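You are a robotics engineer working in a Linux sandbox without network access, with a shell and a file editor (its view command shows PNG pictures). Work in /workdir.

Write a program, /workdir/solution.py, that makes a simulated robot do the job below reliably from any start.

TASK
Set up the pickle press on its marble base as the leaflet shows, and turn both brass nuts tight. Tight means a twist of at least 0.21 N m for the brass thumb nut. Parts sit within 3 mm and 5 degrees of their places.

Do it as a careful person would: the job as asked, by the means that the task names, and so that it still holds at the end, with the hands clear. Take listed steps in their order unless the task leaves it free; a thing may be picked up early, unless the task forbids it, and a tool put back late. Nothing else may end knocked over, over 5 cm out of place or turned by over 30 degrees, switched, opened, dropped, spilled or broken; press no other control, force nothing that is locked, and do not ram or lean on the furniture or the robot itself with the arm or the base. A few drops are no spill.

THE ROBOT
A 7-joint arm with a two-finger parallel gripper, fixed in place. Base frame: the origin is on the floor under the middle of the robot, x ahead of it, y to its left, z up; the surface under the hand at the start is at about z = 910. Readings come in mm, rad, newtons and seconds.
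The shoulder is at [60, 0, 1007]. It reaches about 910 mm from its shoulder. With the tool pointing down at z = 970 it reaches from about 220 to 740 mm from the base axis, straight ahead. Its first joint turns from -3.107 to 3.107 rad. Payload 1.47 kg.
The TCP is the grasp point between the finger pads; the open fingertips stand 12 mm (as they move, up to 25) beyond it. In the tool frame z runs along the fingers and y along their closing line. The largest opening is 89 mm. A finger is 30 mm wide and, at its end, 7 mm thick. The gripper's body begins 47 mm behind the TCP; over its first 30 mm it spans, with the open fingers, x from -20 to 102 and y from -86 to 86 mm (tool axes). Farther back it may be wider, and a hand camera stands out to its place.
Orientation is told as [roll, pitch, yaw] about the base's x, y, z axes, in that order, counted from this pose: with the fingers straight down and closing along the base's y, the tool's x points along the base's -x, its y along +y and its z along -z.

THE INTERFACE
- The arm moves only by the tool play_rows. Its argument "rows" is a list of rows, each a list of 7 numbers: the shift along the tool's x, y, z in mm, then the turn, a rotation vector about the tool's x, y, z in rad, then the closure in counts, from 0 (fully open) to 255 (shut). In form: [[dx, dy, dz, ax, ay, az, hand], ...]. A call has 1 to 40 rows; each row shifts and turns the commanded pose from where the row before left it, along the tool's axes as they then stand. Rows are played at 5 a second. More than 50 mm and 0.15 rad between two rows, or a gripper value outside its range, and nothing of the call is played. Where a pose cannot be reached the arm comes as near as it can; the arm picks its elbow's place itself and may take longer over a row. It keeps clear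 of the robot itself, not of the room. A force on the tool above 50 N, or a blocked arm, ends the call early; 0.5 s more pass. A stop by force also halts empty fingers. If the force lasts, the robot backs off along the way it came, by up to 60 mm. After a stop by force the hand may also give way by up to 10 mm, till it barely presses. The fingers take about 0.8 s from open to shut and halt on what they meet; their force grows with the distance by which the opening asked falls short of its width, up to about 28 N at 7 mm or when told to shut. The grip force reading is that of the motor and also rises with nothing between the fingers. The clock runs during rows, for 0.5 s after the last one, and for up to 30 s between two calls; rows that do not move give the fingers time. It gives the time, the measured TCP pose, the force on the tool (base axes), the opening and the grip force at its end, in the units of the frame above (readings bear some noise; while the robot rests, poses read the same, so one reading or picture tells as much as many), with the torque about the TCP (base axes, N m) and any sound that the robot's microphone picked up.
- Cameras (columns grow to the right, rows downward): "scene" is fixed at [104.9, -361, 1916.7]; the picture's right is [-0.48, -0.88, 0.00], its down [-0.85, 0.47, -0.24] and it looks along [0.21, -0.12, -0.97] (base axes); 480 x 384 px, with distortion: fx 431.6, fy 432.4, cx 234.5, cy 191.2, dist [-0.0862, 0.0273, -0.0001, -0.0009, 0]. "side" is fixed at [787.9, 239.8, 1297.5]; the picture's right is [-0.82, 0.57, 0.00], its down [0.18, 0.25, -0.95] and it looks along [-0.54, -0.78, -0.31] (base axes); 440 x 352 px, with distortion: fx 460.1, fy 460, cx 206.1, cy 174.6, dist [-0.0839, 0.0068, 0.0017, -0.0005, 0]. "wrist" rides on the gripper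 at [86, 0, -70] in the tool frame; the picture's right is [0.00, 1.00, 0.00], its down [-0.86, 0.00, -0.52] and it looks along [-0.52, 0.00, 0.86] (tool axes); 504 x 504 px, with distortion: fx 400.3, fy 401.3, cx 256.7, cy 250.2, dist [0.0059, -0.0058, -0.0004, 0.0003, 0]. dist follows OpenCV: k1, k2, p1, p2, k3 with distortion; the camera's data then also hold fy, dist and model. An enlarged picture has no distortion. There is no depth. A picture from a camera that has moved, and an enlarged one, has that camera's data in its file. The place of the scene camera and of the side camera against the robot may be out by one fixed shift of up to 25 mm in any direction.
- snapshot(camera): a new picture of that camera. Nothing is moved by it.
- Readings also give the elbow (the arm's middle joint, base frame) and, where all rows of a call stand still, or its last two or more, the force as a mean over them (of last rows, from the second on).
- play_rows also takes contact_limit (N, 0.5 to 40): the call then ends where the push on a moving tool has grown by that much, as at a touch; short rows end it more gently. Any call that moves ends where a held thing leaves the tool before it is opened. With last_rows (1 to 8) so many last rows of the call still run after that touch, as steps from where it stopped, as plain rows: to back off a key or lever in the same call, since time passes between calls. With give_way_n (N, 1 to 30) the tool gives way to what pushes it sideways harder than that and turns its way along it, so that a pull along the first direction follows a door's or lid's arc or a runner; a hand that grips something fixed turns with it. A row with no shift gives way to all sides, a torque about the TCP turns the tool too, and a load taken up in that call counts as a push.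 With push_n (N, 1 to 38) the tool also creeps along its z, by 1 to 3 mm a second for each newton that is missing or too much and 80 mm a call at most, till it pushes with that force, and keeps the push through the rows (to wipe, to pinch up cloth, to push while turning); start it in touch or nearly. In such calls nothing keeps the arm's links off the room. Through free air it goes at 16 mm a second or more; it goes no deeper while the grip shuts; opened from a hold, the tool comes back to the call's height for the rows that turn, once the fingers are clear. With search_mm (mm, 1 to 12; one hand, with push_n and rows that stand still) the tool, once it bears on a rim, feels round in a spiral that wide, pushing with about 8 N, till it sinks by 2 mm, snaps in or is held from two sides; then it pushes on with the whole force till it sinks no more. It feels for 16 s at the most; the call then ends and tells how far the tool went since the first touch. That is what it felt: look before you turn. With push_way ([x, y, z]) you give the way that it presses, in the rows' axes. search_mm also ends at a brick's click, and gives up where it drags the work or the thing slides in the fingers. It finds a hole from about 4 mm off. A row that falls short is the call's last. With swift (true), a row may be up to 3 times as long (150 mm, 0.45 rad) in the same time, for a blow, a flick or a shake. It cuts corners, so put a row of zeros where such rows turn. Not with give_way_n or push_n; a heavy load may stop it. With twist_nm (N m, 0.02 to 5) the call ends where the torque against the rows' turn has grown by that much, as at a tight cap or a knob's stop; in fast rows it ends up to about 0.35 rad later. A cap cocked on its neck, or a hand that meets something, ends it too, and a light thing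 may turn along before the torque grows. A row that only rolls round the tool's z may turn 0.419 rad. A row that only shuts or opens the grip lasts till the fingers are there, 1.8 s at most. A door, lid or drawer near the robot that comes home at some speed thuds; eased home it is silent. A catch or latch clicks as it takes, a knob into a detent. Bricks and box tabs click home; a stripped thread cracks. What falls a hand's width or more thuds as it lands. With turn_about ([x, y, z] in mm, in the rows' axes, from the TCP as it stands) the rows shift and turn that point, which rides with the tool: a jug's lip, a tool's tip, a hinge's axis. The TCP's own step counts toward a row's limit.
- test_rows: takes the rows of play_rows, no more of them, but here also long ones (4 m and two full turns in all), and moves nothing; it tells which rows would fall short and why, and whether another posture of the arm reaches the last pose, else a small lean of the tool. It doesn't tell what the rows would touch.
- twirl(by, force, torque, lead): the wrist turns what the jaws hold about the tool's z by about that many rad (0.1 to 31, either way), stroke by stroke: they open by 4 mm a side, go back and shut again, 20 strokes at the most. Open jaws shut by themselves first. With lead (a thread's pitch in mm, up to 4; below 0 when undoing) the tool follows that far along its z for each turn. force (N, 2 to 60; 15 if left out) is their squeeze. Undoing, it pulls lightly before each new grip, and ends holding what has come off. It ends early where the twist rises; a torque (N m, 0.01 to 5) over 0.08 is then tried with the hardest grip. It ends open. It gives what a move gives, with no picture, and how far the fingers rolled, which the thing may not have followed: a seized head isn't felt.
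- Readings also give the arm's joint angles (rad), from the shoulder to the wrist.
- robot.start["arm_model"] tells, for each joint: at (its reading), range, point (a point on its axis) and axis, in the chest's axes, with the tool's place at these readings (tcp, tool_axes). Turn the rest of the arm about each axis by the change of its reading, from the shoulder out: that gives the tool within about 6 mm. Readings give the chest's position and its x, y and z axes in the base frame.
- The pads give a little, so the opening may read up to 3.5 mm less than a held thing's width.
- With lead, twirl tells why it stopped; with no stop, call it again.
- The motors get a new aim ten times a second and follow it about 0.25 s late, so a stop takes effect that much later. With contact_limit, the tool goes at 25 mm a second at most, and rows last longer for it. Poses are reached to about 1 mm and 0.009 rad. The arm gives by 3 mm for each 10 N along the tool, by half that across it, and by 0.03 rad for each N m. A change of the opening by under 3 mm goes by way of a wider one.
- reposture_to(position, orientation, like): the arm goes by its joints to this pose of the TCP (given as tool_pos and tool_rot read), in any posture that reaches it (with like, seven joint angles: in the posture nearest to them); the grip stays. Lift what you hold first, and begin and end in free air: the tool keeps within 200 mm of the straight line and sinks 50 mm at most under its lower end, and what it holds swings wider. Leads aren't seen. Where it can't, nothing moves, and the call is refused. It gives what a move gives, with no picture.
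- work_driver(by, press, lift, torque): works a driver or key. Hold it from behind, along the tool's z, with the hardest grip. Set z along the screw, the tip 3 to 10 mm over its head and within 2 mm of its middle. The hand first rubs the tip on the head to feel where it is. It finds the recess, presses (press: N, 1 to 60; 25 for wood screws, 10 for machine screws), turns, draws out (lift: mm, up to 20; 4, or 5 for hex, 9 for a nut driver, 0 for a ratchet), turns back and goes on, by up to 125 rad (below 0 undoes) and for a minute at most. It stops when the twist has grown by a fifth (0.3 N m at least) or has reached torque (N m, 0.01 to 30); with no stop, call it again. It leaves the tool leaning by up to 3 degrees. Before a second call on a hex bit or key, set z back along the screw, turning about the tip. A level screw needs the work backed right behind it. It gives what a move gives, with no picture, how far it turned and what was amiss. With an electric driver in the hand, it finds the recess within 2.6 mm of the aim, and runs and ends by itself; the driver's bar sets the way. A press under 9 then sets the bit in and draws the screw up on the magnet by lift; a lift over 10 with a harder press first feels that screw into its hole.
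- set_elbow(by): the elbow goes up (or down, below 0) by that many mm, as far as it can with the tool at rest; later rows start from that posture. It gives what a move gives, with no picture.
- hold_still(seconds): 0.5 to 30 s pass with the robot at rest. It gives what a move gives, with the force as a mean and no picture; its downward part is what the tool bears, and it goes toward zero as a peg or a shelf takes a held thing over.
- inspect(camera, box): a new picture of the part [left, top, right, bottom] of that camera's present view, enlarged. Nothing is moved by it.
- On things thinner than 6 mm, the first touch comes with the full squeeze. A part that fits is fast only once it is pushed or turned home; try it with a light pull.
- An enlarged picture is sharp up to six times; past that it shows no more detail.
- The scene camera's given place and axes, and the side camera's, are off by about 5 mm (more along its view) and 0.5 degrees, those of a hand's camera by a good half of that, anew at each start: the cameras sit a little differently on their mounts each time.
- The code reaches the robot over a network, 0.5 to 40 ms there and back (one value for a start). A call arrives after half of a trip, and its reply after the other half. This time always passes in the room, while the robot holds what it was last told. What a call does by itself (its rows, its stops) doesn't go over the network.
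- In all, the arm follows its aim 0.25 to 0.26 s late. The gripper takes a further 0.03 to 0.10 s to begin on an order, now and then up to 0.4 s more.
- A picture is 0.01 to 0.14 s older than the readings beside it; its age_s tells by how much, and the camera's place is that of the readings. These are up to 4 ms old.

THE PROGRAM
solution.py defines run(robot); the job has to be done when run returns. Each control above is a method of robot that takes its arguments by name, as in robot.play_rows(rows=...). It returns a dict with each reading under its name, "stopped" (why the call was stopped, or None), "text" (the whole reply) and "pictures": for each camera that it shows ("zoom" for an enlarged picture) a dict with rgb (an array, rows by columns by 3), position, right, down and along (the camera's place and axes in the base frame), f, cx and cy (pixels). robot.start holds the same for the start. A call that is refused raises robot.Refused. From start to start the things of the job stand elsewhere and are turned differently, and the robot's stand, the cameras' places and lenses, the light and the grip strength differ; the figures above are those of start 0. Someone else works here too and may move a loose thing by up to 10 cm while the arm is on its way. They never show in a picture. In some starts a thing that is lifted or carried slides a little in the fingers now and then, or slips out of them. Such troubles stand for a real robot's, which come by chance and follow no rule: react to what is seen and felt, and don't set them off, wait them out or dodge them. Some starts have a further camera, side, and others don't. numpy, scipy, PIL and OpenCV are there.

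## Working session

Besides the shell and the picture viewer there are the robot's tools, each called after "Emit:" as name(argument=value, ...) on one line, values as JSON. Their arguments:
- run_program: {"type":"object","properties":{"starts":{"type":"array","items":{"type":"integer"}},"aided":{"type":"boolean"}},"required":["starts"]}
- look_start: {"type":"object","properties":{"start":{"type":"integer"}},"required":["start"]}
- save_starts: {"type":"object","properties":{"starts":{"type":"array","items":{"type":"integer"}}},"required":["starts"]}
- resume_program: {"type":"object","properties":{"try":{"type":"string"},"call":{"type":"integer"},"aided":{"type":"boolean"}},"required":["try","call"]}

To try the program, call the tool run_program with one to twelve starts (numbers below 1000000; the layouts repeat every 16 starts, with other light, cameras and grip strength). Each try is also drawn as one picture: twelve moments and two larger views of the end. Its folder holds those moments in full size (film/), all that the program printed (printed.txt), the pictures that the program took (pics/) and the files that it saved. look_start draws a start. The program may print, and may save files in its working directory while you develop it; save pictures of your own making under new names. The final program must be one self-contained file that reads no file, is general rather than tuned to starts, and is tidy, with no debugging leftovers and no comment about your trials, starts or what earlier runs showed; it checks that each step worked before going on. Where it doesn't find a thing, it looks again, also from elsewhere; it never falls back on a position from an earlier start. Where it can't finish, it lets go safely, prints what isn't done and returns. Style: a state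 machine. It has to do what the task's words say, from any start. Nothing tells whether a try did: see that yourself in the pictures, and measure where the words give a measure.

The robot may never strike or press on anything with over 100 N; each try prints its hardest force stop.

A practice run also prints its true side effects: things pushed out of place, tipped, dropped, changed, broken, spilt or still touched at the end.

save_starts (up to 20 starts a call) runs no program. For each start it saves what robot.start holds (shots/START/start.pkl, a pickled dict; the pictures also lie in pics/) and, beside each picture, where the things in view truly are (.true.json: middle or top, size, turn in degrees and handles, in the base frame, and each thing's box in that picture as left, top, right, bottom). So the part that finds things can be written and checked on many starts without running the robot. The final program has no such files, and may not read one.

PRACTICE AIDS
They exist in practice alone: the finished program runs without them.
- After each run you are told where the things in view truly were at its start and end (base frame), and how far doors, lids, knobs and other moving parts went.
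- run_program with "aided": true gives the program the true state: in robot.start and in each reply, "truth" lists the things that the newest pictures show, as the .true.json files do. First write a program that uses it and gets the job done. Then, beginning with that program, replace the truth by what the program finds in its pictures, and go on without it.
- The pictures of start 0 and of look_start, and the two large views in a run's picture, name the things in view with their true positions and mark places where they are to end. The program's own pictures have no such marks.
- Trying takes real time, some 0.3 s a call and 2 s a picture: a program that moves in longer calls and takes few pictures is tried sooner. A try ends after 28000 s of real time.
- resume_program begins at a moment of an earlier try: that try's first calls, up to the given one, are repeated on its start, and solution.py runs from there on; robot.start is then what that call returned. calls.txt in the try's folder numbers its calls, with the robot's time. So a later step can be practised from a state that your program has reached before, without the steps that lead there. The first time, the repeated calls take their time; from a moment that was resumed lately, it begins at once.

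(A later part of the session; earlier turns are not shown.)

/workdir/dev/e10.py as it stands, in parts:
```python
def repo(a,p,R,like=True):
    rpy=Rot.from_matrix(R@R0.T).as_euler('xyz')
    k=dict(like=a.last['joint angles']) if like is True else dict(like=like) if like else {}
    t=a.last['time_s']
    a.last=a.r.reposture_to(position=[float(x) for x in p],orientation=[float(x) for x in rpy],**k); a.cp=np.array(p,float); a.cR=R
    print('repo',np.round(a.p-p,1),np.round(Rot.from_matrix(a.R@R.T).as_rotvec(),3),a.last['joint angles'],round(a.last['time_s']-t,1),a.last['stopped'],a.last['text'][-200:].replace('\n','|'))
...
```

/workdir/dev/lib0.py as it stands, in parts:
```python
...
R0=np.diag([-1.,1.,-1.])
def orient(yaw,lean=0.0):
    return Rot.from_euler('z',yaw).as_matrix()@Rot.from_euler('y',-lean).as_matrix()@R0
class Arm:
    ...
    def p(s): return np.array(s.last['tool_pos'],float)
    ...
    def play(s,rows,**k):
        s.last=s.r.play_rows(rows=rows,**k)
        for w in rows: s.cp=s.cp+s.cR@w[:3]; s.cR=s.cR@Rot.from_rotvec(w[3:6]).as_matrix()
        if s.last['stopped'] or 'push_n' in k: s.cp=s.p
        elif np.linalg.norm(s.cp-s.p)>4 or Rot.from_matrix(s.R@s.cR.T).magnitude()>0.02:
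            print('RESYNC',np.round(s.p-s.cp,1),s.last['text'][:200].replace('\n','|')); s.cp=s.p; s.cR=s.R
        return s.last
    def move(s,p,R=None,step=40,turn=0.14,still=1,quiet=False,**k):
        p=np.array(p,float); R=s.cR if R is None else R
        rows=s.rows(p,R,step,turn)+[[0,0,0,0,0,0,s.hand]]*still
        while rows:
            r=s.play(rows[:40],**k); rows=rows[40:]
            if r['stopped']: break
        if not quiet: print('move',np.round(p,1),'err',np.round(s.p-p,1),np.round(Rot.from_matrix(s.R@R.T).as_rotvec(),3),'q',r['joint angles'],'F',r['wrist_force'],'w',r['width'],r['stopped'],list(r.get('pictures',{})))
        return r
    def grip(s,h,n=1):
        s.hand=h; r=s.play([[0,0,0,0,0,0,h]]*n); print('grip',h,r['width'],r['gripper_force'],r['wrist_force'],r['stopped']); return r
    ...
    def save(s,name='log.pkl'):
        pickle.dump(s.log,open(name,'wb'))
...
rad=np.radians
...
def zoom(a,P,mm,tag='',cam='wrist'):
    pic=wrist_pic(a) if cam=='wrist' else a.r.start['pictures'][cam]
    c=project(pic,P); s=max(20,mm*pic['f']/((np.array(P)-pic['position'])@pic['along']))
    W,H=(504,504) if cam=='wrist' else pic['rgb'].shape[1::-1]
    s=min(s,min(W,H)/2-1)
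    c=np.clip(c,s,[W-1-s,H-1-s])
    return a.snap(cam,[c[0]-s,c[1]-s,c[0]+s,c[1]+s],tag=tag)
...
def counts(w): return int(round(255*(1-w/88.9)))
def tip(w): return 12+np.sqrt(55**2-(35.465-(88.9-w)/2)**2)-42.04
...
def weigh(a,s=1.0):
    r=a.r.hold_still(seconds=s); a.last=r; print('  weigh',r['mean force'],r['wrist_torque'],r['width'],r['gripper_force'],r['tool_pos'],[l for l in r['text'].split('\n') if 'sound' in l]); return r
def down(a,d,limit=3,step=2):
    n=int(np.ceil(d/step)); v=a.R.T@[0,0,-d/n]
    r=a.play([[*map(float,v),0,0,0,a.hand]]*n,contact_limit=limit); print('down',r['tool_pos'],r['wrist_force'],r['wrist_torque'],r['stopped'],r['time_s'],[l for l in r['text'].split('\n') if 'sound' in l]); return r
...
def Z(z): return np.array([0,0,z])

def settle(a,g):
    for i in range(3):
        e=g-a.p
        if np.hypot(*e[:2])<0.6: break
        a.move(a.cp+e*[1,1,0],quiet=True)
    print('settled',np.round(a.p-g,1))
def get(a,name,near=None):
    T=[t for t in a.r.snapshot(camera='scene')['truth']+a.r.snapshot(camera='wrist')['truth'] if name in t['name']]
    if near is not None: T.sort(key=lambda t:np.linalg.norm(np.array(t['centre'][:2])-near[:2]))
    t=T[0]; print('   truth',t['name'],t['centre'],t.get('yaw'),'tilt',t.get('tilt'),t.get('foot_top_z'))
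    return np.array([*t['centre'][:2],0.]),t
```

```bash
cd /workdir && grep -A12 "truth cross" runs/012_start3/printed.txt | cut -c1-170 | head -30; sed -n '/^def repo/,/^def run/p' dev/e10.py | head -n -1 | sed "s/,a.last\['text'\]\[-200:\].*/)/" >> dev/lib0.py; cat > dev/e11.py <<'E'
def txt(r): return '|'.join(l for l in r['text'].split('\n') if not l.startswith(('chest','elbow','time_s')))
def run(robot):
    a=Arm(robot); a.hand=255
    B=np.array([389.3,-501.7,0]); lean=15; u=np.array([-1,-1,0])/2**.5
    repo(a,[200,-560,1130],orient(rad(-45),rad(lean)))
    a.move([260,-470,1135],orient(rad(0),rad(lean)),quiet=True)
    R=orient(rad(45),rad(lean)); g=B+Z(1100)-R[:,2]*(tip(32)-8)
    a.move(g,R,still=2); c,t=get(a,'cross'); y2=45+(-135-t['yaw']+90)%180-90
    a.move(a.cp+B-c,orient(rad(y2),rad(lean))); 
    down(a,45,limit=6); weigh(a); get(a,'cross'); print(txt(a.last))
    a.grip(counts(46),2); a.move(a.cp+Z(40),step=10,quiet=True); get(a,'cross')
    for k,(n,side) in enumerate((([226,-549,0],1),([175,-584,0],-1))):
        a.hand=counts(42); a.move(a.cp+[-60,60,10],quiet=True); repo(a,np.array(n)+Z(1060),orient(rad(-20))); c,t=get(a,'nut',np.array(n))
        g=c+Z(922+3+tip(30)); a.move(g+Z(20),quiet=True); settle(a,g+Z(20)); a.move(a.cp-Z(20),step=5); a.grip(255,3)
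        a.move(a.cp+Z(15),step=5,quiet=True); c,t=get(a,'nut',np.array(n)); print(a.p); zoom(a,a.p-Z(18),30,'nutheld')
        a.move(a.cp+Z(130),quiet=True); S=B+side*86*u
        a.move([*(S[:2]*0.8),1110],quiet=True); repo(a,S+Z(1060+28+8),orient(rad(30))); c,t=get(a,'nut',S); print(a.p,S)
        a.move(a.cp+S-c); zoom(a,a.p-Z(25),40,'nutover'); get(a,'nut',S)
        down(a,25,step=1); weigh(a); get(a,'nut',S); zoom(a,a.p-Z(25),40,'nuton')
        for i in range(3):
            r=a.last=robot.twirl(by=31,force=15,torque=0.3,lead=1.25); print(txt(r)); print(r['time_s'],[k for k in r]); get(a,'nut',S)
            zoom(a,a.p-Z(25),40,'tw')
            if 'twist' in str(r['text']) and 'no stop' not in r['text'] and i>0: break
        a.cp=a.p; a.cR=a.R; a.hand=counts(42); a.move(a.cp+Z(20),step=10); get(a,'cross')
    a.save()
E
cat dev/lib0.py dev/e11.py > solution.py
```

```text
   truth cross bar [196.0, -696.0, 954.0] -45.0 tilt 0 [945.0, 963.0]
move [ 193.2 -611.2 1100.9] err [-2.7  1.1  1.1] [0.001 0.001 0.001] q [-0.763, 0.518, -0.979, 1.229, 0.625, 1.436, 2.253] F [0.1, -0.8, -0.9] w 31.7 None []
move [ 386.3 -504.7 1091.9] err [-3.  -1.5 -0.7] [ 0.003  0.003 -0.   ] q [-0.841, 0.672, -0.579, 0.803, 0.595, 1.855, 1.157] F [0.2, 0.2, -0.7] w 31.7 None []
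settled [ 0.1 -0.6 -0.5]
  weigh [0.01, 0.05, -0.87] [0.01, -0.02, 0.03] 31.7 27.7 [386.4, -505.3, 1091.3] []
   truth cross bar [391.0, -501.0, 1075.0] 45.0 tilt 0 [1065.0, 1085.0]
down [386.6, -504.2, 1085.5] [-0.3, 0.4, 1.3] [-0.06, 0.14, 0.03] stopped in row 6: the force on the tool changed by as much as was asked; the commanded pose now lies on 
  weigh [-0.09, 0.18, 0.17] [-0.09, 0.07, -0.03] 31.7 27.9 [386.6, -504.2, 1085.5] []
   truth cross bar [391.0, -500.0, 1069.0] 45.0 tilt 0 [1060.0, 1078.0]
grip 123 46.2 0.0 [-0.5, -0.4, -0.3] None
move [ 386.6 -504.2 1125.5] err [ 0.7  1.5 -2.1] [-0.003 -0.    -0.002] q [-1.26, 0.806, 0.578, 0.459, -0.159, 1.97, 1.463] F [0.5, 0.1, -0.7] w 46.2 None []
   truth cross bar [391.0, -500.0, 1069.0] 45.0 tilt 0 [1060.0, 1078.0]
```

Emit:
resume_program(try="013_start3", call=148, aided=true)

```text
start 3: the program ran to its end; ended at 336 s after 96 calls; force stops 0; side effects: none; picture: runs/015_start3/film.png
truly, at the start (base frame, mm): press base middle [389.0, -502.0, 985.0], turned -135.0 degrees; drip dish middle [594.0, -370.0, 934.0], turned -135.0 degrees; cucumber basket middle [472.0, -330.0, 955.0], turned -135.0 degrees; wooden pressing plate middle [312.0, -672.0, 940.0], turned -135.0 degrees; green pressing block middle [248.0, -616.0, 942.0], turned -135.0 degrees; cross bar middle [196.0, -695.0, 939.0], turned -45.0 degrees; brass thumb nut middle [226.0, -549.0, 930.0], turned -135.0 degrees; brass thumb nut middle [175.0, -584.0, 930.0], turned -1.0 degrees; dish board middle [537.0, -353.0, 916.0], turned -135.0 degrees; pickling cucumber middle [795.0, -68.0, 934.0], turned -177.0 degrees
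truly, at the end (base frame, mm): press base middle [389.0, -501.0, 985.0], turned -135.0 degrees; drip dish middle [390.0, -501.0, 946.0], turned -73.0 degrees; cucumber basket middle [390.0, -501.0, 972.0], turned -91.0 degrees; wooden pressing plate middle [390.0, -502.0, 1001.0], turned -122.0 degrees; green pressing block middle [390.0, -502.0, 1014.0], turned -121.0 degrees; cross bar middle [369.0, -468.0, 1035.0], turned 18.0 degrees; brass thumb nut middle [328.0, -562.0, 1061.0], turned -150.0 degrees; brass thumb nut middle [139.0, -655.0, 933.0], turned 0.0 degrees; dish board middle [537.0, -353.0, 916.0], turned -135.0 degrees; cancel button middle [737.0, -546.0, 987.0], slid to -0.0 (shut 0.0, open 2.0); pickle press leaflet middle [544.0, -615.0, 1055.0], turned -135.0 degrees; browning dial middle [733.0, -543.0, 948.0], turned to 0.0 degrees (shut 0.0, open 250.0); pickling cucumber middle [871.0, -262.0, 934.0], turned -165.0 degrees; cutting board middle [827.0, -161.0, 915.0], turned -134.0 degrees; pickling cucumber middle [872.0, -222.0, 935.0], turned -157.0 degrees; toaster lever middle [789.0, -592.0, 1020.0], slid to -0.0 (shut 0.0, open 48.0)
truly, parts that move: bowl cupboard drawer slides from 0 (shut) to 475 (open) mm: 0 at the start, 0 to 0 on the way, 0 at the end; blender speed dial turns from 0 (shut) to 120 (open) degrees: 0 at the start, 0 to 0 on the way, 0 at the end; cancel button slides from 0 (shut) to 2 (open) mm: -0 at the start, -0 to -0 on the way, -0 at the end; browning dial turns from 0 (shut) to 250 (open) degrees: 0 at the start, 0 to 0 on the way, 0 at the end; toaster lever slides from 0 (shut) to 48 (open) mm: -0 at the start, -0 to -0 on the way, -0 at the end
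umb nut [328.0, -562.0, 1061.0] -150.0 tilt 0 [1053.0, 1069.0]
down [572.3, -319.2, 1071.1] [0.1, 0.6, -0.4] [0.0, -0.01, 0.01] None 327.0 []
  weigh [-0.06, 0.35, -0.39] [0.04, -0.03, -0.01] 0.0 18.4 [572.2, -319.3, 1071.1] []
   truth brass thumb nut [328.0, -562.0, 1061.0] -150.0 tilt 0 [1053.0, 1069.0]
tool_pos: [572.2, -319.3, 1071.1]|tool_rot: [-0.004, -0.004, 0.524]|wrist_force: [-0.1, 0.2, 0.6]|mean force: [-0.23, 0.23, 0.11]|wrist_torque: [0.03, -0.04, 0.02]|width: 0.0|gripper_force: 18.4|joint angles: [-0.375, 0.501, -0.286, 1.084, 0.138, 1.571, 1.99]|fingers rolled: 0.0|strokes: 0|stopped: the jaws are shut, and hold nothing
330.7 ['stopped', 'text', 'time_s', 'tool_pos', 'tool_rot', 'wrist_force', 'mean force', 'wrist_torque', 'width', 'gripper_force', 'joint angles', 'elbow', 'chest position', 'chest axes', 'fingers rolled', 'strokes', 'truth', 'pictures']
   truth brass thumb nut [328.0, -562.0, 1061.0] -150.0 tilt 0 [1053.0, 1069.0]
tool_pos: [572.2, -319.3, 1071.1]|tool_rot: [-0.004, -0.004, 0.524]|wrist_force: [0.3, 0.0, 1.1]|mean force: [-0.02, 0.07, -0.17]|wrist_torque: [-0.03, -0.01, -0.02]|width: 0.0|gripper_force: 18.9|joint angles: [-0.375, 0.501, -0.286, 1.084, 0.138, 1.571, 1.99]|fingers rolled: 0.0|strokes: 0|stopped: the jaws are shut, and hold nothing
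332.9 ['stopped', 'text', 'time_s', 'tool_pos', 'tool_rot', 'wrist_force', 'mean force', 'wrist_torque', 'width', 'gripper_force', 'joint angles', 'elbow', 'chest position', 'chest axes', 'fingers rolled', 'strokes', 'truth', 'pictures']
   truth brass thumb nut [328.0, -562.0, 1061.0] -150.0 tilt 0 [1053.0, 1069.0]
tool_pos: [572.2, -319.3, 1071.1]|tool_rot: [-0.004, -0.004, 0.524]|wrist_force: [0.3, 0.5, 0.3]|mean force: [0.07, 0.14, -0.03]|wrist_torque: [0.03, -0.01, 0.02]|width: 0.0|gripper_force: 18.5|joint angles: [-0.375, 0.501, -0.286, 1.084, 0.138, 1.571, 1.99]|fingers rolled: 0.0|strokes: 0|stopped: the jaws are shut, and hold nothing
335.1 ['stopped', 'text', 'time_s', 'tool_pos', 'tool_rot', 'wrist_force', 'mean force', 'wrist_torque', 'width', 'gripper_force', 'joint angles', 'elbow', 'chest position', 'chest axes', 'fingers rolled', 'strokes', 'truth', 'pictures']
   truth brass thumb nut [328.0, -562.0, 1061.0] -150.0 tilt 0 [1053.0, 1069.0]
move [ 572.2 -319.3 1091.1] err [ 1.1  0.6 -0.7] [0.002 0.001 0.   ] q [-0.389, 0.536, -0.286, 0.972, 0.147, 1.648, 1.993] F [-0.4, 0.6, 0.2] w 41.6 None []
   truth cross bar [369.0, -468.0, 1035.0] 18.0 tilt 7 [1013.0, 1057.0]
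```

```bash
cd /workdir; cut -c1-700 runs/015_start3/printed.txt | head -50
```

```text
repo [ 0.1  0.6 -0.4] [-0.    -0.     0.002] [-1.014, 0.195, -0.429, 1.421, 0.244, 1.337, 2.464] 1.0 None
move [ 386.3 -504.7 1115.9] err [ 1.5 -0.7 -1.7] [-0.001  0.004  0.002] q [-1.044, 0.742, -0.19, 0.55, 0.393, 1.941, 1.292] F [-0.2, 1.1, -1.7] w 32.0 None []
   truth cross bar [393.0, -500.0, 1082.0] 45.0 tilt 0 [1072.0, 1091.0]
move [ 382.6 -506.4 1115.9] err [ 1.1 -1.3 -0.6] [-0.002  0.005  0.   ] q [-1.058, 0.764, -0.187, 0.504, 0.394, 1.962, 1.293] F [-0.1, -0.6, -1.5] w 32.0 None []
down [381.8, -507.5, 1099.9] [0.1, 0.1, 0.1] [-0.01, 0.01, 0.02] stopped in row 9: the held thing left the tool; the commanded pose is now the measured one 149.6 []
  weigh [-0.09, -0.13, 0.0] [0.0, -0.01, 0.01] 0.0 23.3 [382.0, -507.4, 1099.7] []
   truth cross bar [369.0, -461.0, 1032.0] 15.0 tilt 26 [984.0, 1081.0]
tool_pos: [382.0, -507.4, 1099.7]|tool_rot: [0.002, -0.257, 0.785]|wrist_force: [0.0, 0.3, -0.7]|mean force: [-0.09, -0.13, 0.0]|wrist_torque: [0.0, -0.01, 0.01]|width: 0.0|gripper_force: 23.3|joint angles: [-1.018, 0.653, -0.211, 0.75, 0.377, 1.838, 1.248]
grip 123 46.2 0.1 [0.1, -0.3, -0.4] None
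RESYNC [  0.    1.3 -18.9] time_s: 153.9|tool_pos: [381.8, -506.2, 1121.0]|tool_rot: [0.002, -0.257, 0.785]|wrist_force: [-0.4, -0.6, -0.9]|wrist_torque: [-0.01, -0.02, 0.0]|width: 46.2|gripper_force: 0.2|joint angles: [-1.08, 
   truth cross bar [369.0, -461.0, 1032.0] 15.0 tilt 26 [984.0, 1081.0]
repo [-0.4 -0.1 -0.4] [-0.001 -0.002  0.   ] [-0.553, 0.536, -1.051, 1.312, 0.461, 1.543, 1.939] 1.6 None
   truth brass thumb nut [226.0, -549.0, 930.0] -135.0 tilt 0 [922.0, 938.0]
settled [-0.6 -0.6  0.5]
move [ 225.1 -550.7  949.6] err [-0.  -0.6 -0.1] [-0.001 -0.002  0.   ] q [-0.503, 0.578, -1.011, 1.59, 0.511, 1.258, 1.888] F [-0.2, 0.6, -0.5] w 41.9 None []
grip 255 29.6 28.0 [-0.2, -0.3, -0.2] None
   truth brass thumb nut [225.0, -551.0, 945.0] -135.0 tilt 0 [937.0, 953.0]
[ 225.  -550.9  964.6]
repo [ 0.2 -0.3 -0.2] [ 0.001 -0.002 -0.002] [-0.949, 0.716, -0.44, 0.682, 0.291, 1.784, 1.395] 1.8 None
   truth brass thumb nut [329.0, -563.0, 1076.0] -80.0 tilt 0 [1068.0, 1084.0]
[ 328.7 -562.8 1095.8] [ 328.48881682 -562.51118318    0.        ]
move [ 328. -562. 1096.] err [0.1 0.3 0.7] [ 0.     0.    -0.004] q [-0.946, 0.709, -0.442, 0.689, 0.29, 1.784, 1.395] F [-0.5, -0.7, -1.6] w 29.6 None []
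   truth brass thumb nut [328.0, -562.0, 1077.0] -80.0 tilt 0 [1069.0, 1085.0]
down [328.2, -562.6, 1087.4] [0.1, -1.0, -1.7] [0.03, 0.0, 0.03] stopped in row 9: the force on the tool changed by as much as was asked; the commanded pose now lies on the row's line, as far along as the tool got 174.2 []
  weigh [-0.07, -0.49, -1.44] [-0.02, 0.02, -0.01] 29.1 27.8 [328.2, -562.6, 1087.5] []
   truth brass thumb nut [328.0, -563.0, 1067.0] -78.0 tilt 0 [1059.0, 1075.0]
tool_pos: [327.6, -562.5, 1085.6]|tool_rot: [0.005, -0.003, -0.881]|wrist_force: [-0.1, 0.0, 0.0]|mean force: [-0.13, 0.0, -0.11]|wrist_torque: [-0.01, -0.01, 0.0]|width: 44.2|gripper_force: 0.0|joint angles: [-0.846, 0.7, -0.63, 0.787, 0.401, 1.74, 2.74]|fingers rolled: 17.104|strokes: 6
236.4 ['stopped', 'text', 'time_s', 'tool_pos', 'tool_rot', 'wrist_force', 'mean force', 'wrist_torque', 'width', 'gripper_force', 'joint angles', 'elbow', 'chest position', 'chest axes', 'fingers rolled', 'strokes', 'truth', 'pictures']
   truth brass thumb nut [328.0, -563.0, 1064.0] 23.0 tilt 0 [1056.0, 1072.0]
tool_pos: [329.0, -562.1, 1084.0]|tool_rot: [-0.012, -0.014, 0.202]|wrist_force: [-0.4, 0.5, -0.5]|mean force: [-0.11, -0.12, 0.13]|wrist_torque: [0.01, 0.0, -0.01]|width: 44.2|gripper_force: 0.0|joint angles: [-0.885, 0.648, -0.492, 0.85, 0.304, 1.684, 1.689]|fingers rolled: 14.853|strokes: 7|stopped: the twist at the wrist rose to the torque asked for
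303.5 ['stopped', 'text', 'time_s', 'tool_pos', 'tool_rot', 'wrist_force', 'mean force', 'wrist_torque', 'width', 'gripper_force', 'joint angles', 'elbow', 'chest position', 'chest axes', 'fingers rolled', 'strokes', 'truth', 'pictures']
   truth brass thumb nut [328.0, -563.0, 1061.0] -150.0 tilt 0 [1053.0, 1069.0]
move [ 329.  -562.1 1104. ] err [-0.7 -1.1 -0.1] [0. 0. 0.] q [-0.946, 0.717, -0.475, 0.663, 0.328, 1.794, 1.703] F [0.6, 0.3, -0.3] w 41.7 None []
   truth cross bar [386.0, -431.0, 997.0] -8.0 tilt 49 [910.0, 1085.0]
repo [ 0.  -0.2  0.1] [ 0.003  0.002 -0.004] [-0.942, 0.52, -0.661, 1.169, 0.307, 1.552, 1.95] 1.1 None
   truth brass thumb nut [175.0, -584.0, 930.0] -1.0 tilt 0 [922.0, 938.0]
settled [0.5 0.2 0.9]
move [ 173.8 -584.1  949.6] err [-1.4  1.1 -1.3] [ 0.001  0.003 -0.002] q [-0.874, 0.518, -0.658, 1.508, 0.323, 1.229, 1.915] F [-0.1, 0.5, -0.4] w 41.7 None []
grip 255 29.3 28.2 [0.0, 0.5, -0.7] None
   truth brass thumb nut [177.0, -585.0, 947.0] -1.0 tilt 0 [939.0, 955.0]
[ 173.5 -584.   964.9]
repo [ 5.9  5.  -4. ] [0.003 0.004 0.015] [-0.616, 0.468, -0.339, 1.079, 0.15, 1.623, 1.688] 1.1 None
   truth brass thumb nut [328.0, -562.0, 1061.0] -150.0 tilt 0 [1053.0, 1069.0]
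[ 456.  -435.9 1092. ] [ 450.11118318 -440.88881682    0.        ]
move [ 572.2 -319.8 1096. ] err [1.7 0.8 0.7] [-0.002 -0.004  0.   ] q [-0.396, 0.548, -0.283, 0.934, 0.148, 1.674, 1.993] F [-0.2, -0.4, 0.6] w 0.0 None []
   truth brass thumb nut [328.0, -562.0, 1061.0] -150.0 tilt 0 [1053.0, 1069.0]
down [572.3, -319.2, 1071.1] [0.1, 0.6, -0.4] [0.0, -0.01, 0.01] None 327.0 []
  weigh [-0.06, 0.35, -0.39] [0.04, -0.03, -0.01] 0.0 18.4 [572.2, -319.3, 1071.1] []
   truth brass thumb nut [328.0, -562.0, 1061.0] -150.0 tilt 0 [1053.0, 1069.0]
tool_pos: [572.2, -319.3, 1071.1]|tool_rot: [-0.004, -0.004, 0.524]|wrist_force: [-0.1, 0.2, 0.6]|mean force: [-0.23, 0.23, 0.11]|wrist_torque: [0.03, -0.04, 0.02]|width: 0.0|gripper_force: 18.4|joint angles: [-0.375, 0.501, -0.286, 1.084, 0.138, 1.571, 1.99]|fingers rolled: 0.0|strokes: 0|stopped: the jaws are shut, and hold nothing
```

```bash
cd /workdir && sed -n 58,75p runs/015_start3/calls.txt; cat > dev/e12.py <<'E'
import time
def run(robot):
    a=Arm(robot); t0=time.time()
    az=np.arctan2(a.p[1],a.p[0]-60); e=np.array([np.cos(az),np.sin(az),0])
    c=robot.start['pictures']['scene']; T=c['position']+c['along']*(910-c['position'][2])/c['along'][2]
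    az=np.arctan2(T[1],T[0]-60); e=np.array([np.cos(az),np.sin(az),0]); P=np.array([60,0,1120.])+570*e
    yaw=az+rad(60) if (0-az)%(2*np.pi)<np.pi else az-rad(60)
    a.move(np.array([60,0,1180.])+400*e,quiet=True)
    R=orient(yaw); a.move(P,R,quiet=True); rng=np.random.default_rng(0)
    out=[]
    for k in range(5):
        g=P+rng.normal(0,1.5,3)
        rpy=Rot.from_matrix(R@R0.T).as_euler('xyz'); t=a.last['time_s']
        a.last=robot.reposture_to(position=list(map(float,g)),orientation=list(map(float,rpy)),like=a.last['joint angles']); a.cp=g; a.cR=R
        s='repo %.1fs '%(a.last['time_s']-t)+str(np.round(a.p-g,1))
        for j in range(3):
            a.play([[0,0,3,0,0,0,0]]); s+=' '+str(np.round(a.p-a.cp,1))
        out.append(s)
    open('o.txt','w').write('\n'.join(out)+'\n%f %f\n'%(t0,time.time()))
E
cat dev/lib0.py dev/e12.py > solution.py
```

```text
58 59.6 s snapshot
59 62.8 s play_rows
60 64.4 s hold_still
61 66.3 s play_rows
62 67.8 s play_rows
63 67.8 s snapshot
64 67.9 s snapshot
65 67.9 s snapshot
66 68.0 s snapshot
67 68.0 s snapshot
68 69.2 s play_rows
69 71.3 s play_rows
70 73.1 s play_rows
71 74.2 s play_rows
72 74.3 s snapshot
73 74.3 s snapshot
74 75.5 s play_rows
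75 77.0 s play_rows
```

Emit:
run_program(starts=[0,1,4,5,8,9])

```text
start 0: the program ran to its end; ended at 18 s after 22 calls; force stops 0; side effects: none; picture: runs/016_start0/film.png
truly, at the start (base frame, mm): press base middle [389.0, -502.0, 985.0], turned -135.0 degrees; drip dish middle [584.0, -340.0, 934.0], turned -143.0 degrees; cucumber basket middle [469.0, -283.0, 955.0], turned -143.0 degrees; wooden pressing plate middle [278.0, -688.0, 940.0], turned -138.0 degrees; green pressing block middle [217.0, -628.0, 942.0], turned -138.0 degrees; cross bar middle [161.0, -704.0, 939.0], turned -48.0 degrees; brass thumb nut middle [199.0, -560.0, 930.0], turned -138.0 degrees; brass thumb nut middle [153.0, -601.0, 930.0], turned -138.0 degrees; dish board middle [531.0, -316.0, 916.0], turned -143.0 degrees
truly, at the end (base frame, mm): press base middle [389.0, -502.0, 985.0], turned -135.0 degrees; drip dish middle [584.0, -340.0, 934.0], turned -143.0 degrees; cucumber basket middle [469.0, -283.0, 955.0], turned -143.0 degrees; wooden pressing plate middle [278.0, -688.0, 940.0], turned -138.0 degrees; green pressing block middle [217.0, -628.0, 942.0], turned -138.0 degrees; cross bar middle [161.0, -704.0, 939.0], turned -48.0 degrees; brass thumb nut middle [199.0, -560.0, 930.0], turned -138.0 degrees; brass thumb nut middle [153.0, -601.0, 930.0], turned -138.0 degrees; pickle press leaflet middle [553.0, -597.0, 1055.0], turned -135.0 degrees; bar board middle [208.0, -663.0, 920.0], turned -138.0 degrees; dish board middle [531.0, -316.0, 916.0], turned -143.0 degrees; blender cord middle [153.0, -765.0, 925.0]; wine glass middle [410.0, -860.0, 1032.0], turned -135.0 degrees; blender plug middle [-53.0, -562.0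, 1060.0], turned 135.0 degrees; nearly spent towel roll middle [613.0, -714.0, 932.0], turned -127.0 degrees; browning dial middle [733.0, -543.0, 948.0], turned to 0.0 degrees (shut 0.0, open 250.0)
truly, parts that move: browning dial turns from 0 (shut) to 250 (open) degrees: 0 at the start, 0 to 0 on the way, 0 at the end

start 1: the program ran to its end; ended at 19 s after 22 calls; force stops 0; side effects: none; picture: runs/016_start1/film.png
truly, at the start (base frame, mm): press base middle [389.0, -502.0, 985.0], turned -135.0 degrees; drip dish middle [594.0, -370.0, 934.0], turned -135.0 degrees; cucumber basket middle [469.0, -289.0, 955.0], turned -162.0 degrees; wooden pressing plate middle [287.0, -677.0, 940.0], turned -134.0 degrees; green pressing block middle [190.0, -645.0, 942.0], turned -142.0 degrees; cross bar middle [172.0, -702.0, 939.0], turned -44.0 degrees; brass thumb nut middle [209.0, -584.0, 930.0], turned -62.0 degrees; brass thumb nut middle [156.0, -600.0, 930.0], turned -134.0 degrees; blender plug middle [-53.0, -562.0, 1060.0], turned 135.0 degrees
truly, at the end (base frame, mm): press base middle [389.0, -502.0, 985.0], turned -135.0 degrees; drip dish middle [594.0, -370.0, 934.0], turned -135.0 degrees; cucumber basket middle [469.0, -289.0, 955.0], turned -162.0 degrees; wooden pressing plate middle [287.0, -677.0, 940.0], turned -134.0 degrees; green pressing block middle [190.0, -645.0, 942.0], turned -142.0 degrees; cross bar middle [172.0, -702.0, 939.0], turned -44.0 degrees; brass thumb nut middle [209.0, -584.0, 930.0], turned -62.0 degrees; brass thumb nut middle [156.0, -600.0, 930.0], turned -134.0 degrees; pickle press leaflet middle [544.0, -615.0, 1055.0], turned -135.0 degrees; dish board middle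 [537.0, -353.0, 916.0], turned -135.0 degrees; bar board middle [215.0, -657.0, 920.0], turned -134.0 degrees; bowl cupboard drawer middle [237.0, -484.0, 786.0], slid to 0.0 (shut 0.0, open 475.0); cancel button middle [737.0, -546.0, 987.0], slid to -0.0 (shut 0.0, open 2.0); nearly spent towel roll middle [613.0, -714.0, 932.0], turned -127.0 degrees; browning dial middle [733.0, -543.0, 948.0], turned to 0.0 degrees (shut 0.0, open 250.0); wine glass middle [410.0, -860.0, 1032.0], turned -135.0 degrees
truly, parts that move: bowl cupboard drawer slides from 0 (shut) to 475 (open) mm: 0 at the start, 0 to 0 on the way, 0 at the end; cancel button slides from 0 (shut) to 2 (open) mm: -0 at the start, -0 to -0 on the way, -0 at the end; browning dial turns from 0 (shut) to 250 (open) degrees: 0 at the start, 0 to 0 on the way, 0 at the end

start 4: the program ran to its end; ended at 20 s after 22 calls; force stops 0; side effects: none; picture: runs/016_start4/film.png
truly, at the start (base frame, mm): press base middle [389.0, -502.0, 985.0], turned -135.0 degrees; drip dish middle [594.0, -370.0, 934.0], turned -135.0 degrees; cucumber basket middle [467.0, -298.0, 955.0], turned -29.0 degrees; wooden pressing plate middle [295.0, -679.0, 940.0], turned -132.0 degrees; green pressing block middle [229.0, -626.0, 942.0], turned -132.0 degrees; cross bar middle [181.0, -707.0, 939.0], turned -42.0 degrees; brass thumb nut middle [204.0, -560.0, 930.0], turned -132.0 degrees; brass thumb nut middle [150.0, -600.0, 930.0], turned -13.0 degrees; blender plug middle [-53.0, -562.0, 1060.0], turned 135.0 degrees
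truly, at the end (base frame, mm): press base middle [389.0, -502.0, 985.0], turned -135.0 degrees; drip dish middle [594.0, -370.0, 934.0], turned -135.0 degrees; cucumber basket middle [467.0, -298.0, 955.0], turned -29.0 degrees; wooden pressing plate middle [295.0, -679.0, 940.0], turned -132.0 degrees; green pressing block middle [229.0, -626.0, 942.0], turned -132.0 degrees; cross bar middle [181.0, -707.0, 939.0], turned -42.0 degrees; brass thumb nut middle [204.0, -560.0, 930.0], turned -132.0 degrees; brass thumb nut middle [150.0, -600.0, 930.0], turned -13.0 degrees; bar board middle [223.0, -661.0, 920.0], turned -132.0 degrees; pickle press leaflet middle [544.0, -615.0, 1055.0], turned -135.0 degrees; bowl cupboard drawer middle [237.0, -484.0, 786.0], slid to 0.0 (shut 0.0, open 475.0); blender cord middle [153.0, -765.0, 925.0]; blender plug middle [-53.0, -562.0, 1060.0], turned 135.0 degrees; dish board middle [537.0, -353.0, 916.0], turned -135.0 degrees; wine glass middle [410.0, -860.0, 1032.0], turned -135.0 degrees; nearly spent towel roll middle [613.0, -714.0, 932.0], turned -127.0 degrees
truly, parts that move: bowl cupboard drawer slides from 0 (shut) to 475 (open) mm: 0 at the start, 0 to 0 on the way, 0 at the end
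RESYNC [ 2.9 -0.3  3.8] time_s: 2.4|tool_pos: [222.0, -367.3, 1183.8]|tool_rot: [0.0, 0.0, 0.0]|wrist_force: [-0.6, 0.3, -0.4]|wrist_torque: [-0.02, -0.01, 0.0]|width: 88.7|gripper_force: 0.0|joint angles: [-1.658, -0.206, 0
RESYNC [ 0.2  1.8 -4.2] time_s: 4.3|tool_pos: [286.9, -521.2, 1115.8]|tool_rot: [0.0, 0.0, -0.115]|wrist_force: [-0.1, 0.7, 1.0]|wrist_torque: [0.01, 0.02, 0.0]|width: 88.7|gripper_force: 0.0|joint angles: [-1.511, 0.415, 0.

start 5: the program ran to its end; ended at 18 s after 22 calls; force stops 0; side effects: none; picture: runs/016_start5/film.png
truly, at the start (base frame, mm): press base middle [389.0, -431.0, 985.0], turned -135.0 degrees; drip dish middle [594.0, -300.0, 934.0], turned -135.0 degrees; cucumber basket middle [499.0, -182.0, 955.0], turned -141.0 degrees; wooden pressing plate middle [312.0, -602.0, 940.0], turned -135.0 degrees; green pressing block middle [222.0, -566.0, 942.0], turned -55.0 degrees; cross bar middle [196.0, -624.0, 939.0], turned -45.0 degrees; brass thumb nut middle [208.0, -475.0, 930.0], turned -81.0 degrees; brass thumb nut middle [183.0, -522.0, 930.0], turned -135.0 degrees; blender plug middle [-53.0, -491.0, 1060.0], turned 135.0 degrees; bar board middle [241.0, -580.0, 920.0], turned -135.0 degrees; dish board middle [537.0, -283.0, 916.0], turned -135.0 degrees; pickle press leaflet middle [544.0, -544.0, 1055.0], turned -135.0 degrees
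truly, at the end (base frame, mm): press base middle [389.0, -431.0, 985.0], turned -135.0 degrees; drip dish middle [594.0, -300.0, 934.0], turned -135.0 degrees; cucumber basket middle [499.0, -182.0, 955.0], turned -141.0 degrees; wooden pressing plate middle [312.0, -602.0, 940.0], turned -135.0 degrees; green pressing block middle [222.0, -566.0, 942.0], turned -55.0 degrees; cross bar middle [196.0, -624.0, 939.0], turned -45.0 degrees; brass thumb nut middle [208.0, -475.0, 930.0], turned -81.0 degrees; brass thumb nut middle [183.0, -522.0, 930.0], turned -135.0 degrees; pickle press leaflet middle [544.0, -544.0, 1055.0], turned -135.0 degrees; dish board middle [537.0, -283.0, 916.0], turned -135.0 degrees; bar board middle [241.0, -580.0, 920.0], turned -135.0 degrees; nearly spent towel roll middle [613.0, -644.0, 932.0], turned -127.0 degrees; browning dial middle [733.0, -473.0, 948.0], turned to 0.0 degrees (shut 0.0, open 250.0); wine glass middle [410.0, -789.0, 1032.0], turned -135.0 degrees; toaster lever middle [789.0, -521.0, 1020.0], slid to -0.0 (shut 0.0, open 48.0); binder clip middle [550.0, -812.0, 1067.0], turned -55.0 degrees
truly, parts that move: browning dial turns from 0 (shut) to 250 (open) degrees: 0 at the start, 0 to 0 on the way, 0 at the end; toaster lever slides from 0 (shut) to 48 (open) mm: -0 at the start, -0 to -0 on the way, -0 at the end

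start 8: the program ran to its end; ended at 18 s after 22 calls; force stops 0; side effects: none; picture: runs/016_start8/film.png
truly, at the start (base frame, mm): press base middle [389.0, -502.0, 985.0], turned -135.0 degrees; drip dish middle [594.0, -370.0, 934.0], turned -135.0 degrees; cucumber basket middle [502.0, -250.0, 955.0], turned 26.0 degrees; wooden pressing plate middle [312.0, -672.0, 940.0], turned -135.0 degrees; green pressing block middle [225.0, -634.0, 942.0], turned 38.0 degrees; cross bar middle [196.0, -695.0, 939.0], turned -45.0 degrees; brass thumb nut middle [248.0, -573.0, 930.0], turned 146.0 degrees; brass thumb nut middle [177.0, -577.0, 930.0], turned 158.0 degrees; dish board middle [537.0, -353.0, 916.0], turned -135.0 degrees
truly, at the end (base frame, mm): press base middle [389.0, -502.0, 985.0], turned -135.0 degrees; drip dish middle [594.0, -370.0, 934.0], turned -135.0 degrees; cucumber basket middle [502.0, -250.0, 955.0], turned 26.0 degrees; wooden pressing plate middle [312.0, -672.0, 940.0], turned -135.0 degrees; green pressing block middle [225.0, -634.0, 942.0], turned 38.0 degrees; cross bar middle [196.0, -695.0, 939.0], turned -45.0 degrees; brass thumb nut middle [248.0, -573.0, 930.0], turned 146.0 degrees; brass thumb nut middle [177.0, -577.0, 930.0], turned 158.0 degrees; pickle press leaflet middle [544.0, -615.0, 1055.0], turned -135.0 degrees; dish board middle [537.0, -353.0, 916.0], turned -135.0 degrees; bar board middle [241.0, -650.0, 920.0], turned -135.0 degrees; bowl cupboard drawer middle [237.0, -484.0, 786.0], slid to 0.0 (shut 0.0, open 475.0); nearly spent towel roll middle [613.0, -714.0, 932.0], turned -127.0 degrees; cancel button middle [737.0, -546.0, 987.0], slid to -0.0 (shut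 0.0, open 2.0); wine glass middle [410.0, -860.0, 1032.0], turned -135.0 degrees; browning dial middle [733.0, -543.0, 948.0], turned to 0.0 degrees (shut 0.0, open 250.0)
truly, parts that move: bowl cupboard drawer slides from 0 (shut) to 475 (open) mm: 0 at the start, 0 to 0 on the way, 0 at the end; cancel button slides from 0 (shut) to 2 (open) mm: -0 at the start, -0 to -0 on the way, -0 at the end; browning dial turns from 0 (shut) to 250 (open) degrees: 0 at the start, 0 to 0 on the way, 0 at the end

start 9: the program ran to its end; ended at 18 s after 22 calls; force stops 0; side effects: none; picture: runs/016_start9/film.png
truly, at the start (base frame, mm): press base middle [328.0, -391.0, 985.0], turned -39.0 degrees; drip dish middle [583.0, -307.0, 934.0], turned -136.0 degrees; cucumber basket middle [418.0, -254.0, 955.0], turned -160.0 degrees; wooden pressing plate middle [297.0, -606.0, 940.0], turned -133.0 degrees; green pressing block middle [255.0, -524.0, 942.0], turned -47.0 degrees; cross bar middle [181.0, -632.0, 939.0], turned -43.0 degrees; brass thumb nut middle [208.0, -485.0, 930.0], turned -133.0 degrees; brass thumb nut middle [165.0, -530.0, 930.0], turned -133.0 degrees; blender plug middle [-53.0, -491.0, 1060.0], turned 135.0 degrees; bar board middle [225.0, -586.0, 920.0], turned -133.0 degrees; dish board middle [527.0, -289.0, 916.0], turned -136.0 degrees; bowl cupboard drawer middle [237.0, -413.0, 786.0], slid to 0.0 (shut 0.0, open 475.0); pickle press leaflet middle [544.0, -544.0, 1055.0], turned -135.0 degrees
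truly, at the end (base frame, mm): press base middle [328.0, -391.0, 985.0], turned -39.0 degrees; drip dish middle [583.0, -307.0, 934.0], turned -136.0 degrees; cucumber basket middle [418.0, -254.0, 955.0], turned -160.0 degrees; wooden pressing plate middle [297.0, -606.0, 940.0], turned -133.0 degrees; green pressing block middle [255.0, -524.0, 942.0], turned -47.0 degrees; cross bar middle [181.0, -632.0, 939.0], turned -43.0 degrees; brass thumb nut middle [208.0, -485.0, 930.0], turned -133.0 degrees; brass thumb nut middle [165.0, -530.0, 930.0], turned -133.0 degrees; pickle press leaflet middle [544.0, -544.0, 1055.0], turned -135.0 degrees; bar board middle [225.0, -586.0, 920.0], turned -133.0 degrees; dish board middle [527.0, -289.0, 916.0], turned -136.0 degrees; nearly spent towel roll middle [613.0, -644.0, 932.0], turned -127.0 degrees; wine glass middle [410.0, -789.0, 1032.0], turned -135.0 degrees; bowl cupboard drawer middle [237.0, -413.0, 786.0], slid to 0.0 (shut 0.0, open 475.0); cancel button middle [736.0, -476.0, 987.0], slid to -0.0 (shut 0.0, open 2.0); browning dial middle [733.0, -473.0, 948.0], turned to 0.0 degrees (shut 0.0, open 250.0)
truly, parts that move: bowl cupboard drawer slides from 0 (shut) to 475 (open) mm: 0 at the start, 0 to 0 on the way, 0 at the end; cancel button slides from 0 (shut) to 2 (open) mm: -0 at the start, -0 to -0 on the way, -0 at the end; browning dial turns from 0 (shut) to 250 (open) degrees: 0 at the start, 0 to 0 on the way, 0 at the end
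```

```bash
cd /workdir; cat runs/01[6-9]*/o.txt runs/02*/o.txt
```

```text
repo 0.8s [-0.1 -0.2 -0.1] [-0.7  0.4 -0.2] [-0.7 -0.   0.5] [-0.8  0.4 -0.2]
repo 0.8s [-0.1 -0.1  0.6] [0.  0.1 0.7] [-0.1  0.1  0.4] [0.4 1.  0.2]
repo 0.8s [ 0.2 -0.1 -0.4] [-0.1 -0.1  0.2] [-0.1  0.1  0.6] [ 0.  -0.   0.6]
repo 0.8s [-0.7 -0.3 -0.6] [-0.2 -0.2 -0.5] [-0.4  0.3 -1.1] [ 0.2  1.1 -0.8]
repo 0.7s [-0.3 -0.1  0.1] [-0.6 -1.1 -0.8] [-0.2 -0.1  0.2] [-0.3 -0.2  0.2]
1797873005.628365 1797873037.282974
repo 0.9s [ 0.  -0.2 -0.2] [0.1 0.1 0. ] [ 0.5 -0.  -0.3] [ 0.1  0.1 -0.5]
repo 0.8s [ 0.3 -0.5  0.3] [ 0.2 -0.1  0.7] [-0.  -0.2  0.7] [-0.2 -0.1  0.2]
repo 0.8s [-0.1  0.2  0.1] [-0.  -0.1  0.1] [-0.  -0.   0.5] [-0.1 -0.   0.7]
repo 0.7s [ 0.   0.4 -0.8] [ 0.1 -0.3 -0.1] [-0.1 -0.2  0. ] [ 0.  -1.4  0.2]
repo 0.8s [ 0.2  0.4 -0.2] [ 0.2  0.3 -0.5] [0.  0.1 0.7] [ 0.3  0.1 -0.2]
1797873005.330623 1797873039.466222
repo 0.8s [-0.3  0.5  0.7] [-0.3 -0.  -0.3] [ 0.5 -0.2 -0.1] [-0.2  1.1  0.4]
repo 0.9s [ 0.1  0.3 -0.4] [-0.5 -0.9 -0.1] [-0.8 -0.  -0.2] [-0.9 -0.   0.2]
repo 0.8s [-0.   0.1 -0.1] [-0.   0.3 -0.3] [ 0.1  0.1 -0.2] [ 0.4 -0.  -0.5]
repo 0.8s [ 0.  -0.2 -0.6] [ 0.  -0.8 -0.5] [ 0.  -0.6  0.3] [-0.6 -0.2  0.4]
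repo 0.7s [-0.4  0.   0.1] [-0.4 -0.2  0.9] [-0.3 -0.4  0.9] [-0.3 -0.4  0.4]
1797873047.679191 1797873080.671575
repo 0.8s [ 0.3  0.7 -0.2] [-0.1  0.1  0. ] [-0.7 -0.1 -0.5] [ 0.6  0.7 -0.2]
repo 0.8s [-0.3 -0.3 -0.2] [ 0.6 -0.  -0.5] [-0.3 -0.  -0.2] [-0.2  0.1 -0.4]
repo 0.7s [-0.1 -0.1 -0.3] [0.8 0.4 1.1] [-0.4 -0.4  0.2] [-0.1 -0.4  0.5]
repo 0.7s [-0.4  0.1 -0.7] [-0.1  0.1  0.3] [-0.2  0.1 -0.1] [0.  0.1 0.6]
repo 0.7s [ 0.1 -0.3  0.1] [-0.2  0.1 -0. ] [ 0.1 -0.   0.3] [ 0.7 -0.9  0.6]
1797873046.044692 1797873075.808731
repo 0.8s [-0.  -0.1 -0.3] [-0.   0.   0.4] [0.1 0.  0.1] [-0.  0.  0.]
repo 0.8s [ 0.1 -0.2 -0. ] [-0.2 -0.3 -0.1] [-0.   0.6  1.1] [0.1 0.4 0.1]
repo 0.8s [-0.3 -0.4 -0.3] [ 0.8 -0.5  0.1] [-0.3 -0.2 -0.2] [-0.1 -0.4  0.4]
repo 0.8s [ 0.3  0.  -0.4] [ 0.1 -0.6  0.3] [ 0.2 -0.3  0.3] [ 0.1 -0.5  0.1]
repo 0.7s [ 0.4  0.4 -0.1] [ 0.2  0.4 -0. ] [0.4 0.3 0.3] [ 0.4  0.3 -0.1]
1797873006.145709 1797873042.357540
repo 0.8s [ 0.1 -0.3  0. ] [ 0.1 -0.3  0. ] [-1.  -0.1  0.1] [-1.2  0.   0. ]
repo 0.8s [ 0.3  0.4 -0.3] [-0.  -0.2 -0.5] [ 0.1 -0.2  0.5] [ 0.2 -0.1  0.2]
repo 0.7s [-0.3 -0.2 -0.2] [-0.2 -0.1  0.3] [-0.4 -0.3  0.2] [-0.  -0.2  0.9]
repo 0.8s [ 0.  -0.  -0.7] [-0.1 -0.2  0.3] [-0.1 -0.1 -0.3] [ 0.1 -0.2  0.1]
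repo 0.8s [ 0.2 -0.5 -0.5] [0.3 0.7 0.1] [ 0.  -0.5 -0.4] [-0.2  0.7 -0.2]
1797873005.333356 1797873036.023981cat: 'runs/02*/o.txt': No such file or directory
```

```bash
cd /workdir && python - <<'E'
import pickle,cv2,numpy as np
L=pickle.load(open('runs/007_start3/log.pkl','rb'))
print([(i,l['tag']) for i,l in enumerate(L)])
ims=[cv2.resize(l['pic']['rgb'][:,:,::-1],(480,480)) for l in L[8:]]
while len(ims)%4: ims.append(np.zeros_like(ims[0]))
cv2.imwrite('pics/z007.png',np.vstack([np.hstack(ims[i:i+4]) for i in range(0,len(ims),4)])[:1920])
E
```

```text
[(0, 'cal0'), (1, 'cal1'), (2, 'cal2'), (3, 'cal3'), (4, 'cal4'), (5, 'cal5'), (6, 'base'), (7, 'ring'), (8, 'stud'), (9, 'stud'), (10, 'base'), (11, 'ring'), (12, 'stud'), (13, 'stud'), (14, 'base'), (15, 'ring'), (16, 'stud'), (17, 'stud'), (18, 'dish'), (19, 'basket'), (20, 'dish'), (21, 'basket'), (22, 'parts'), (23, 'block'), (24, 'plate'), (25, 'nut'), (26, 'bar'), (27, 'hole'), (28, 'hole'), (29, 'parts'), (30, 'block'), (31, 'plate'), (32, 'nut'), (33, 'bar'), (34, 'hole'), (35, 'hole'), (36, 'side'), (37, 'side'), (38, 'side')]
```

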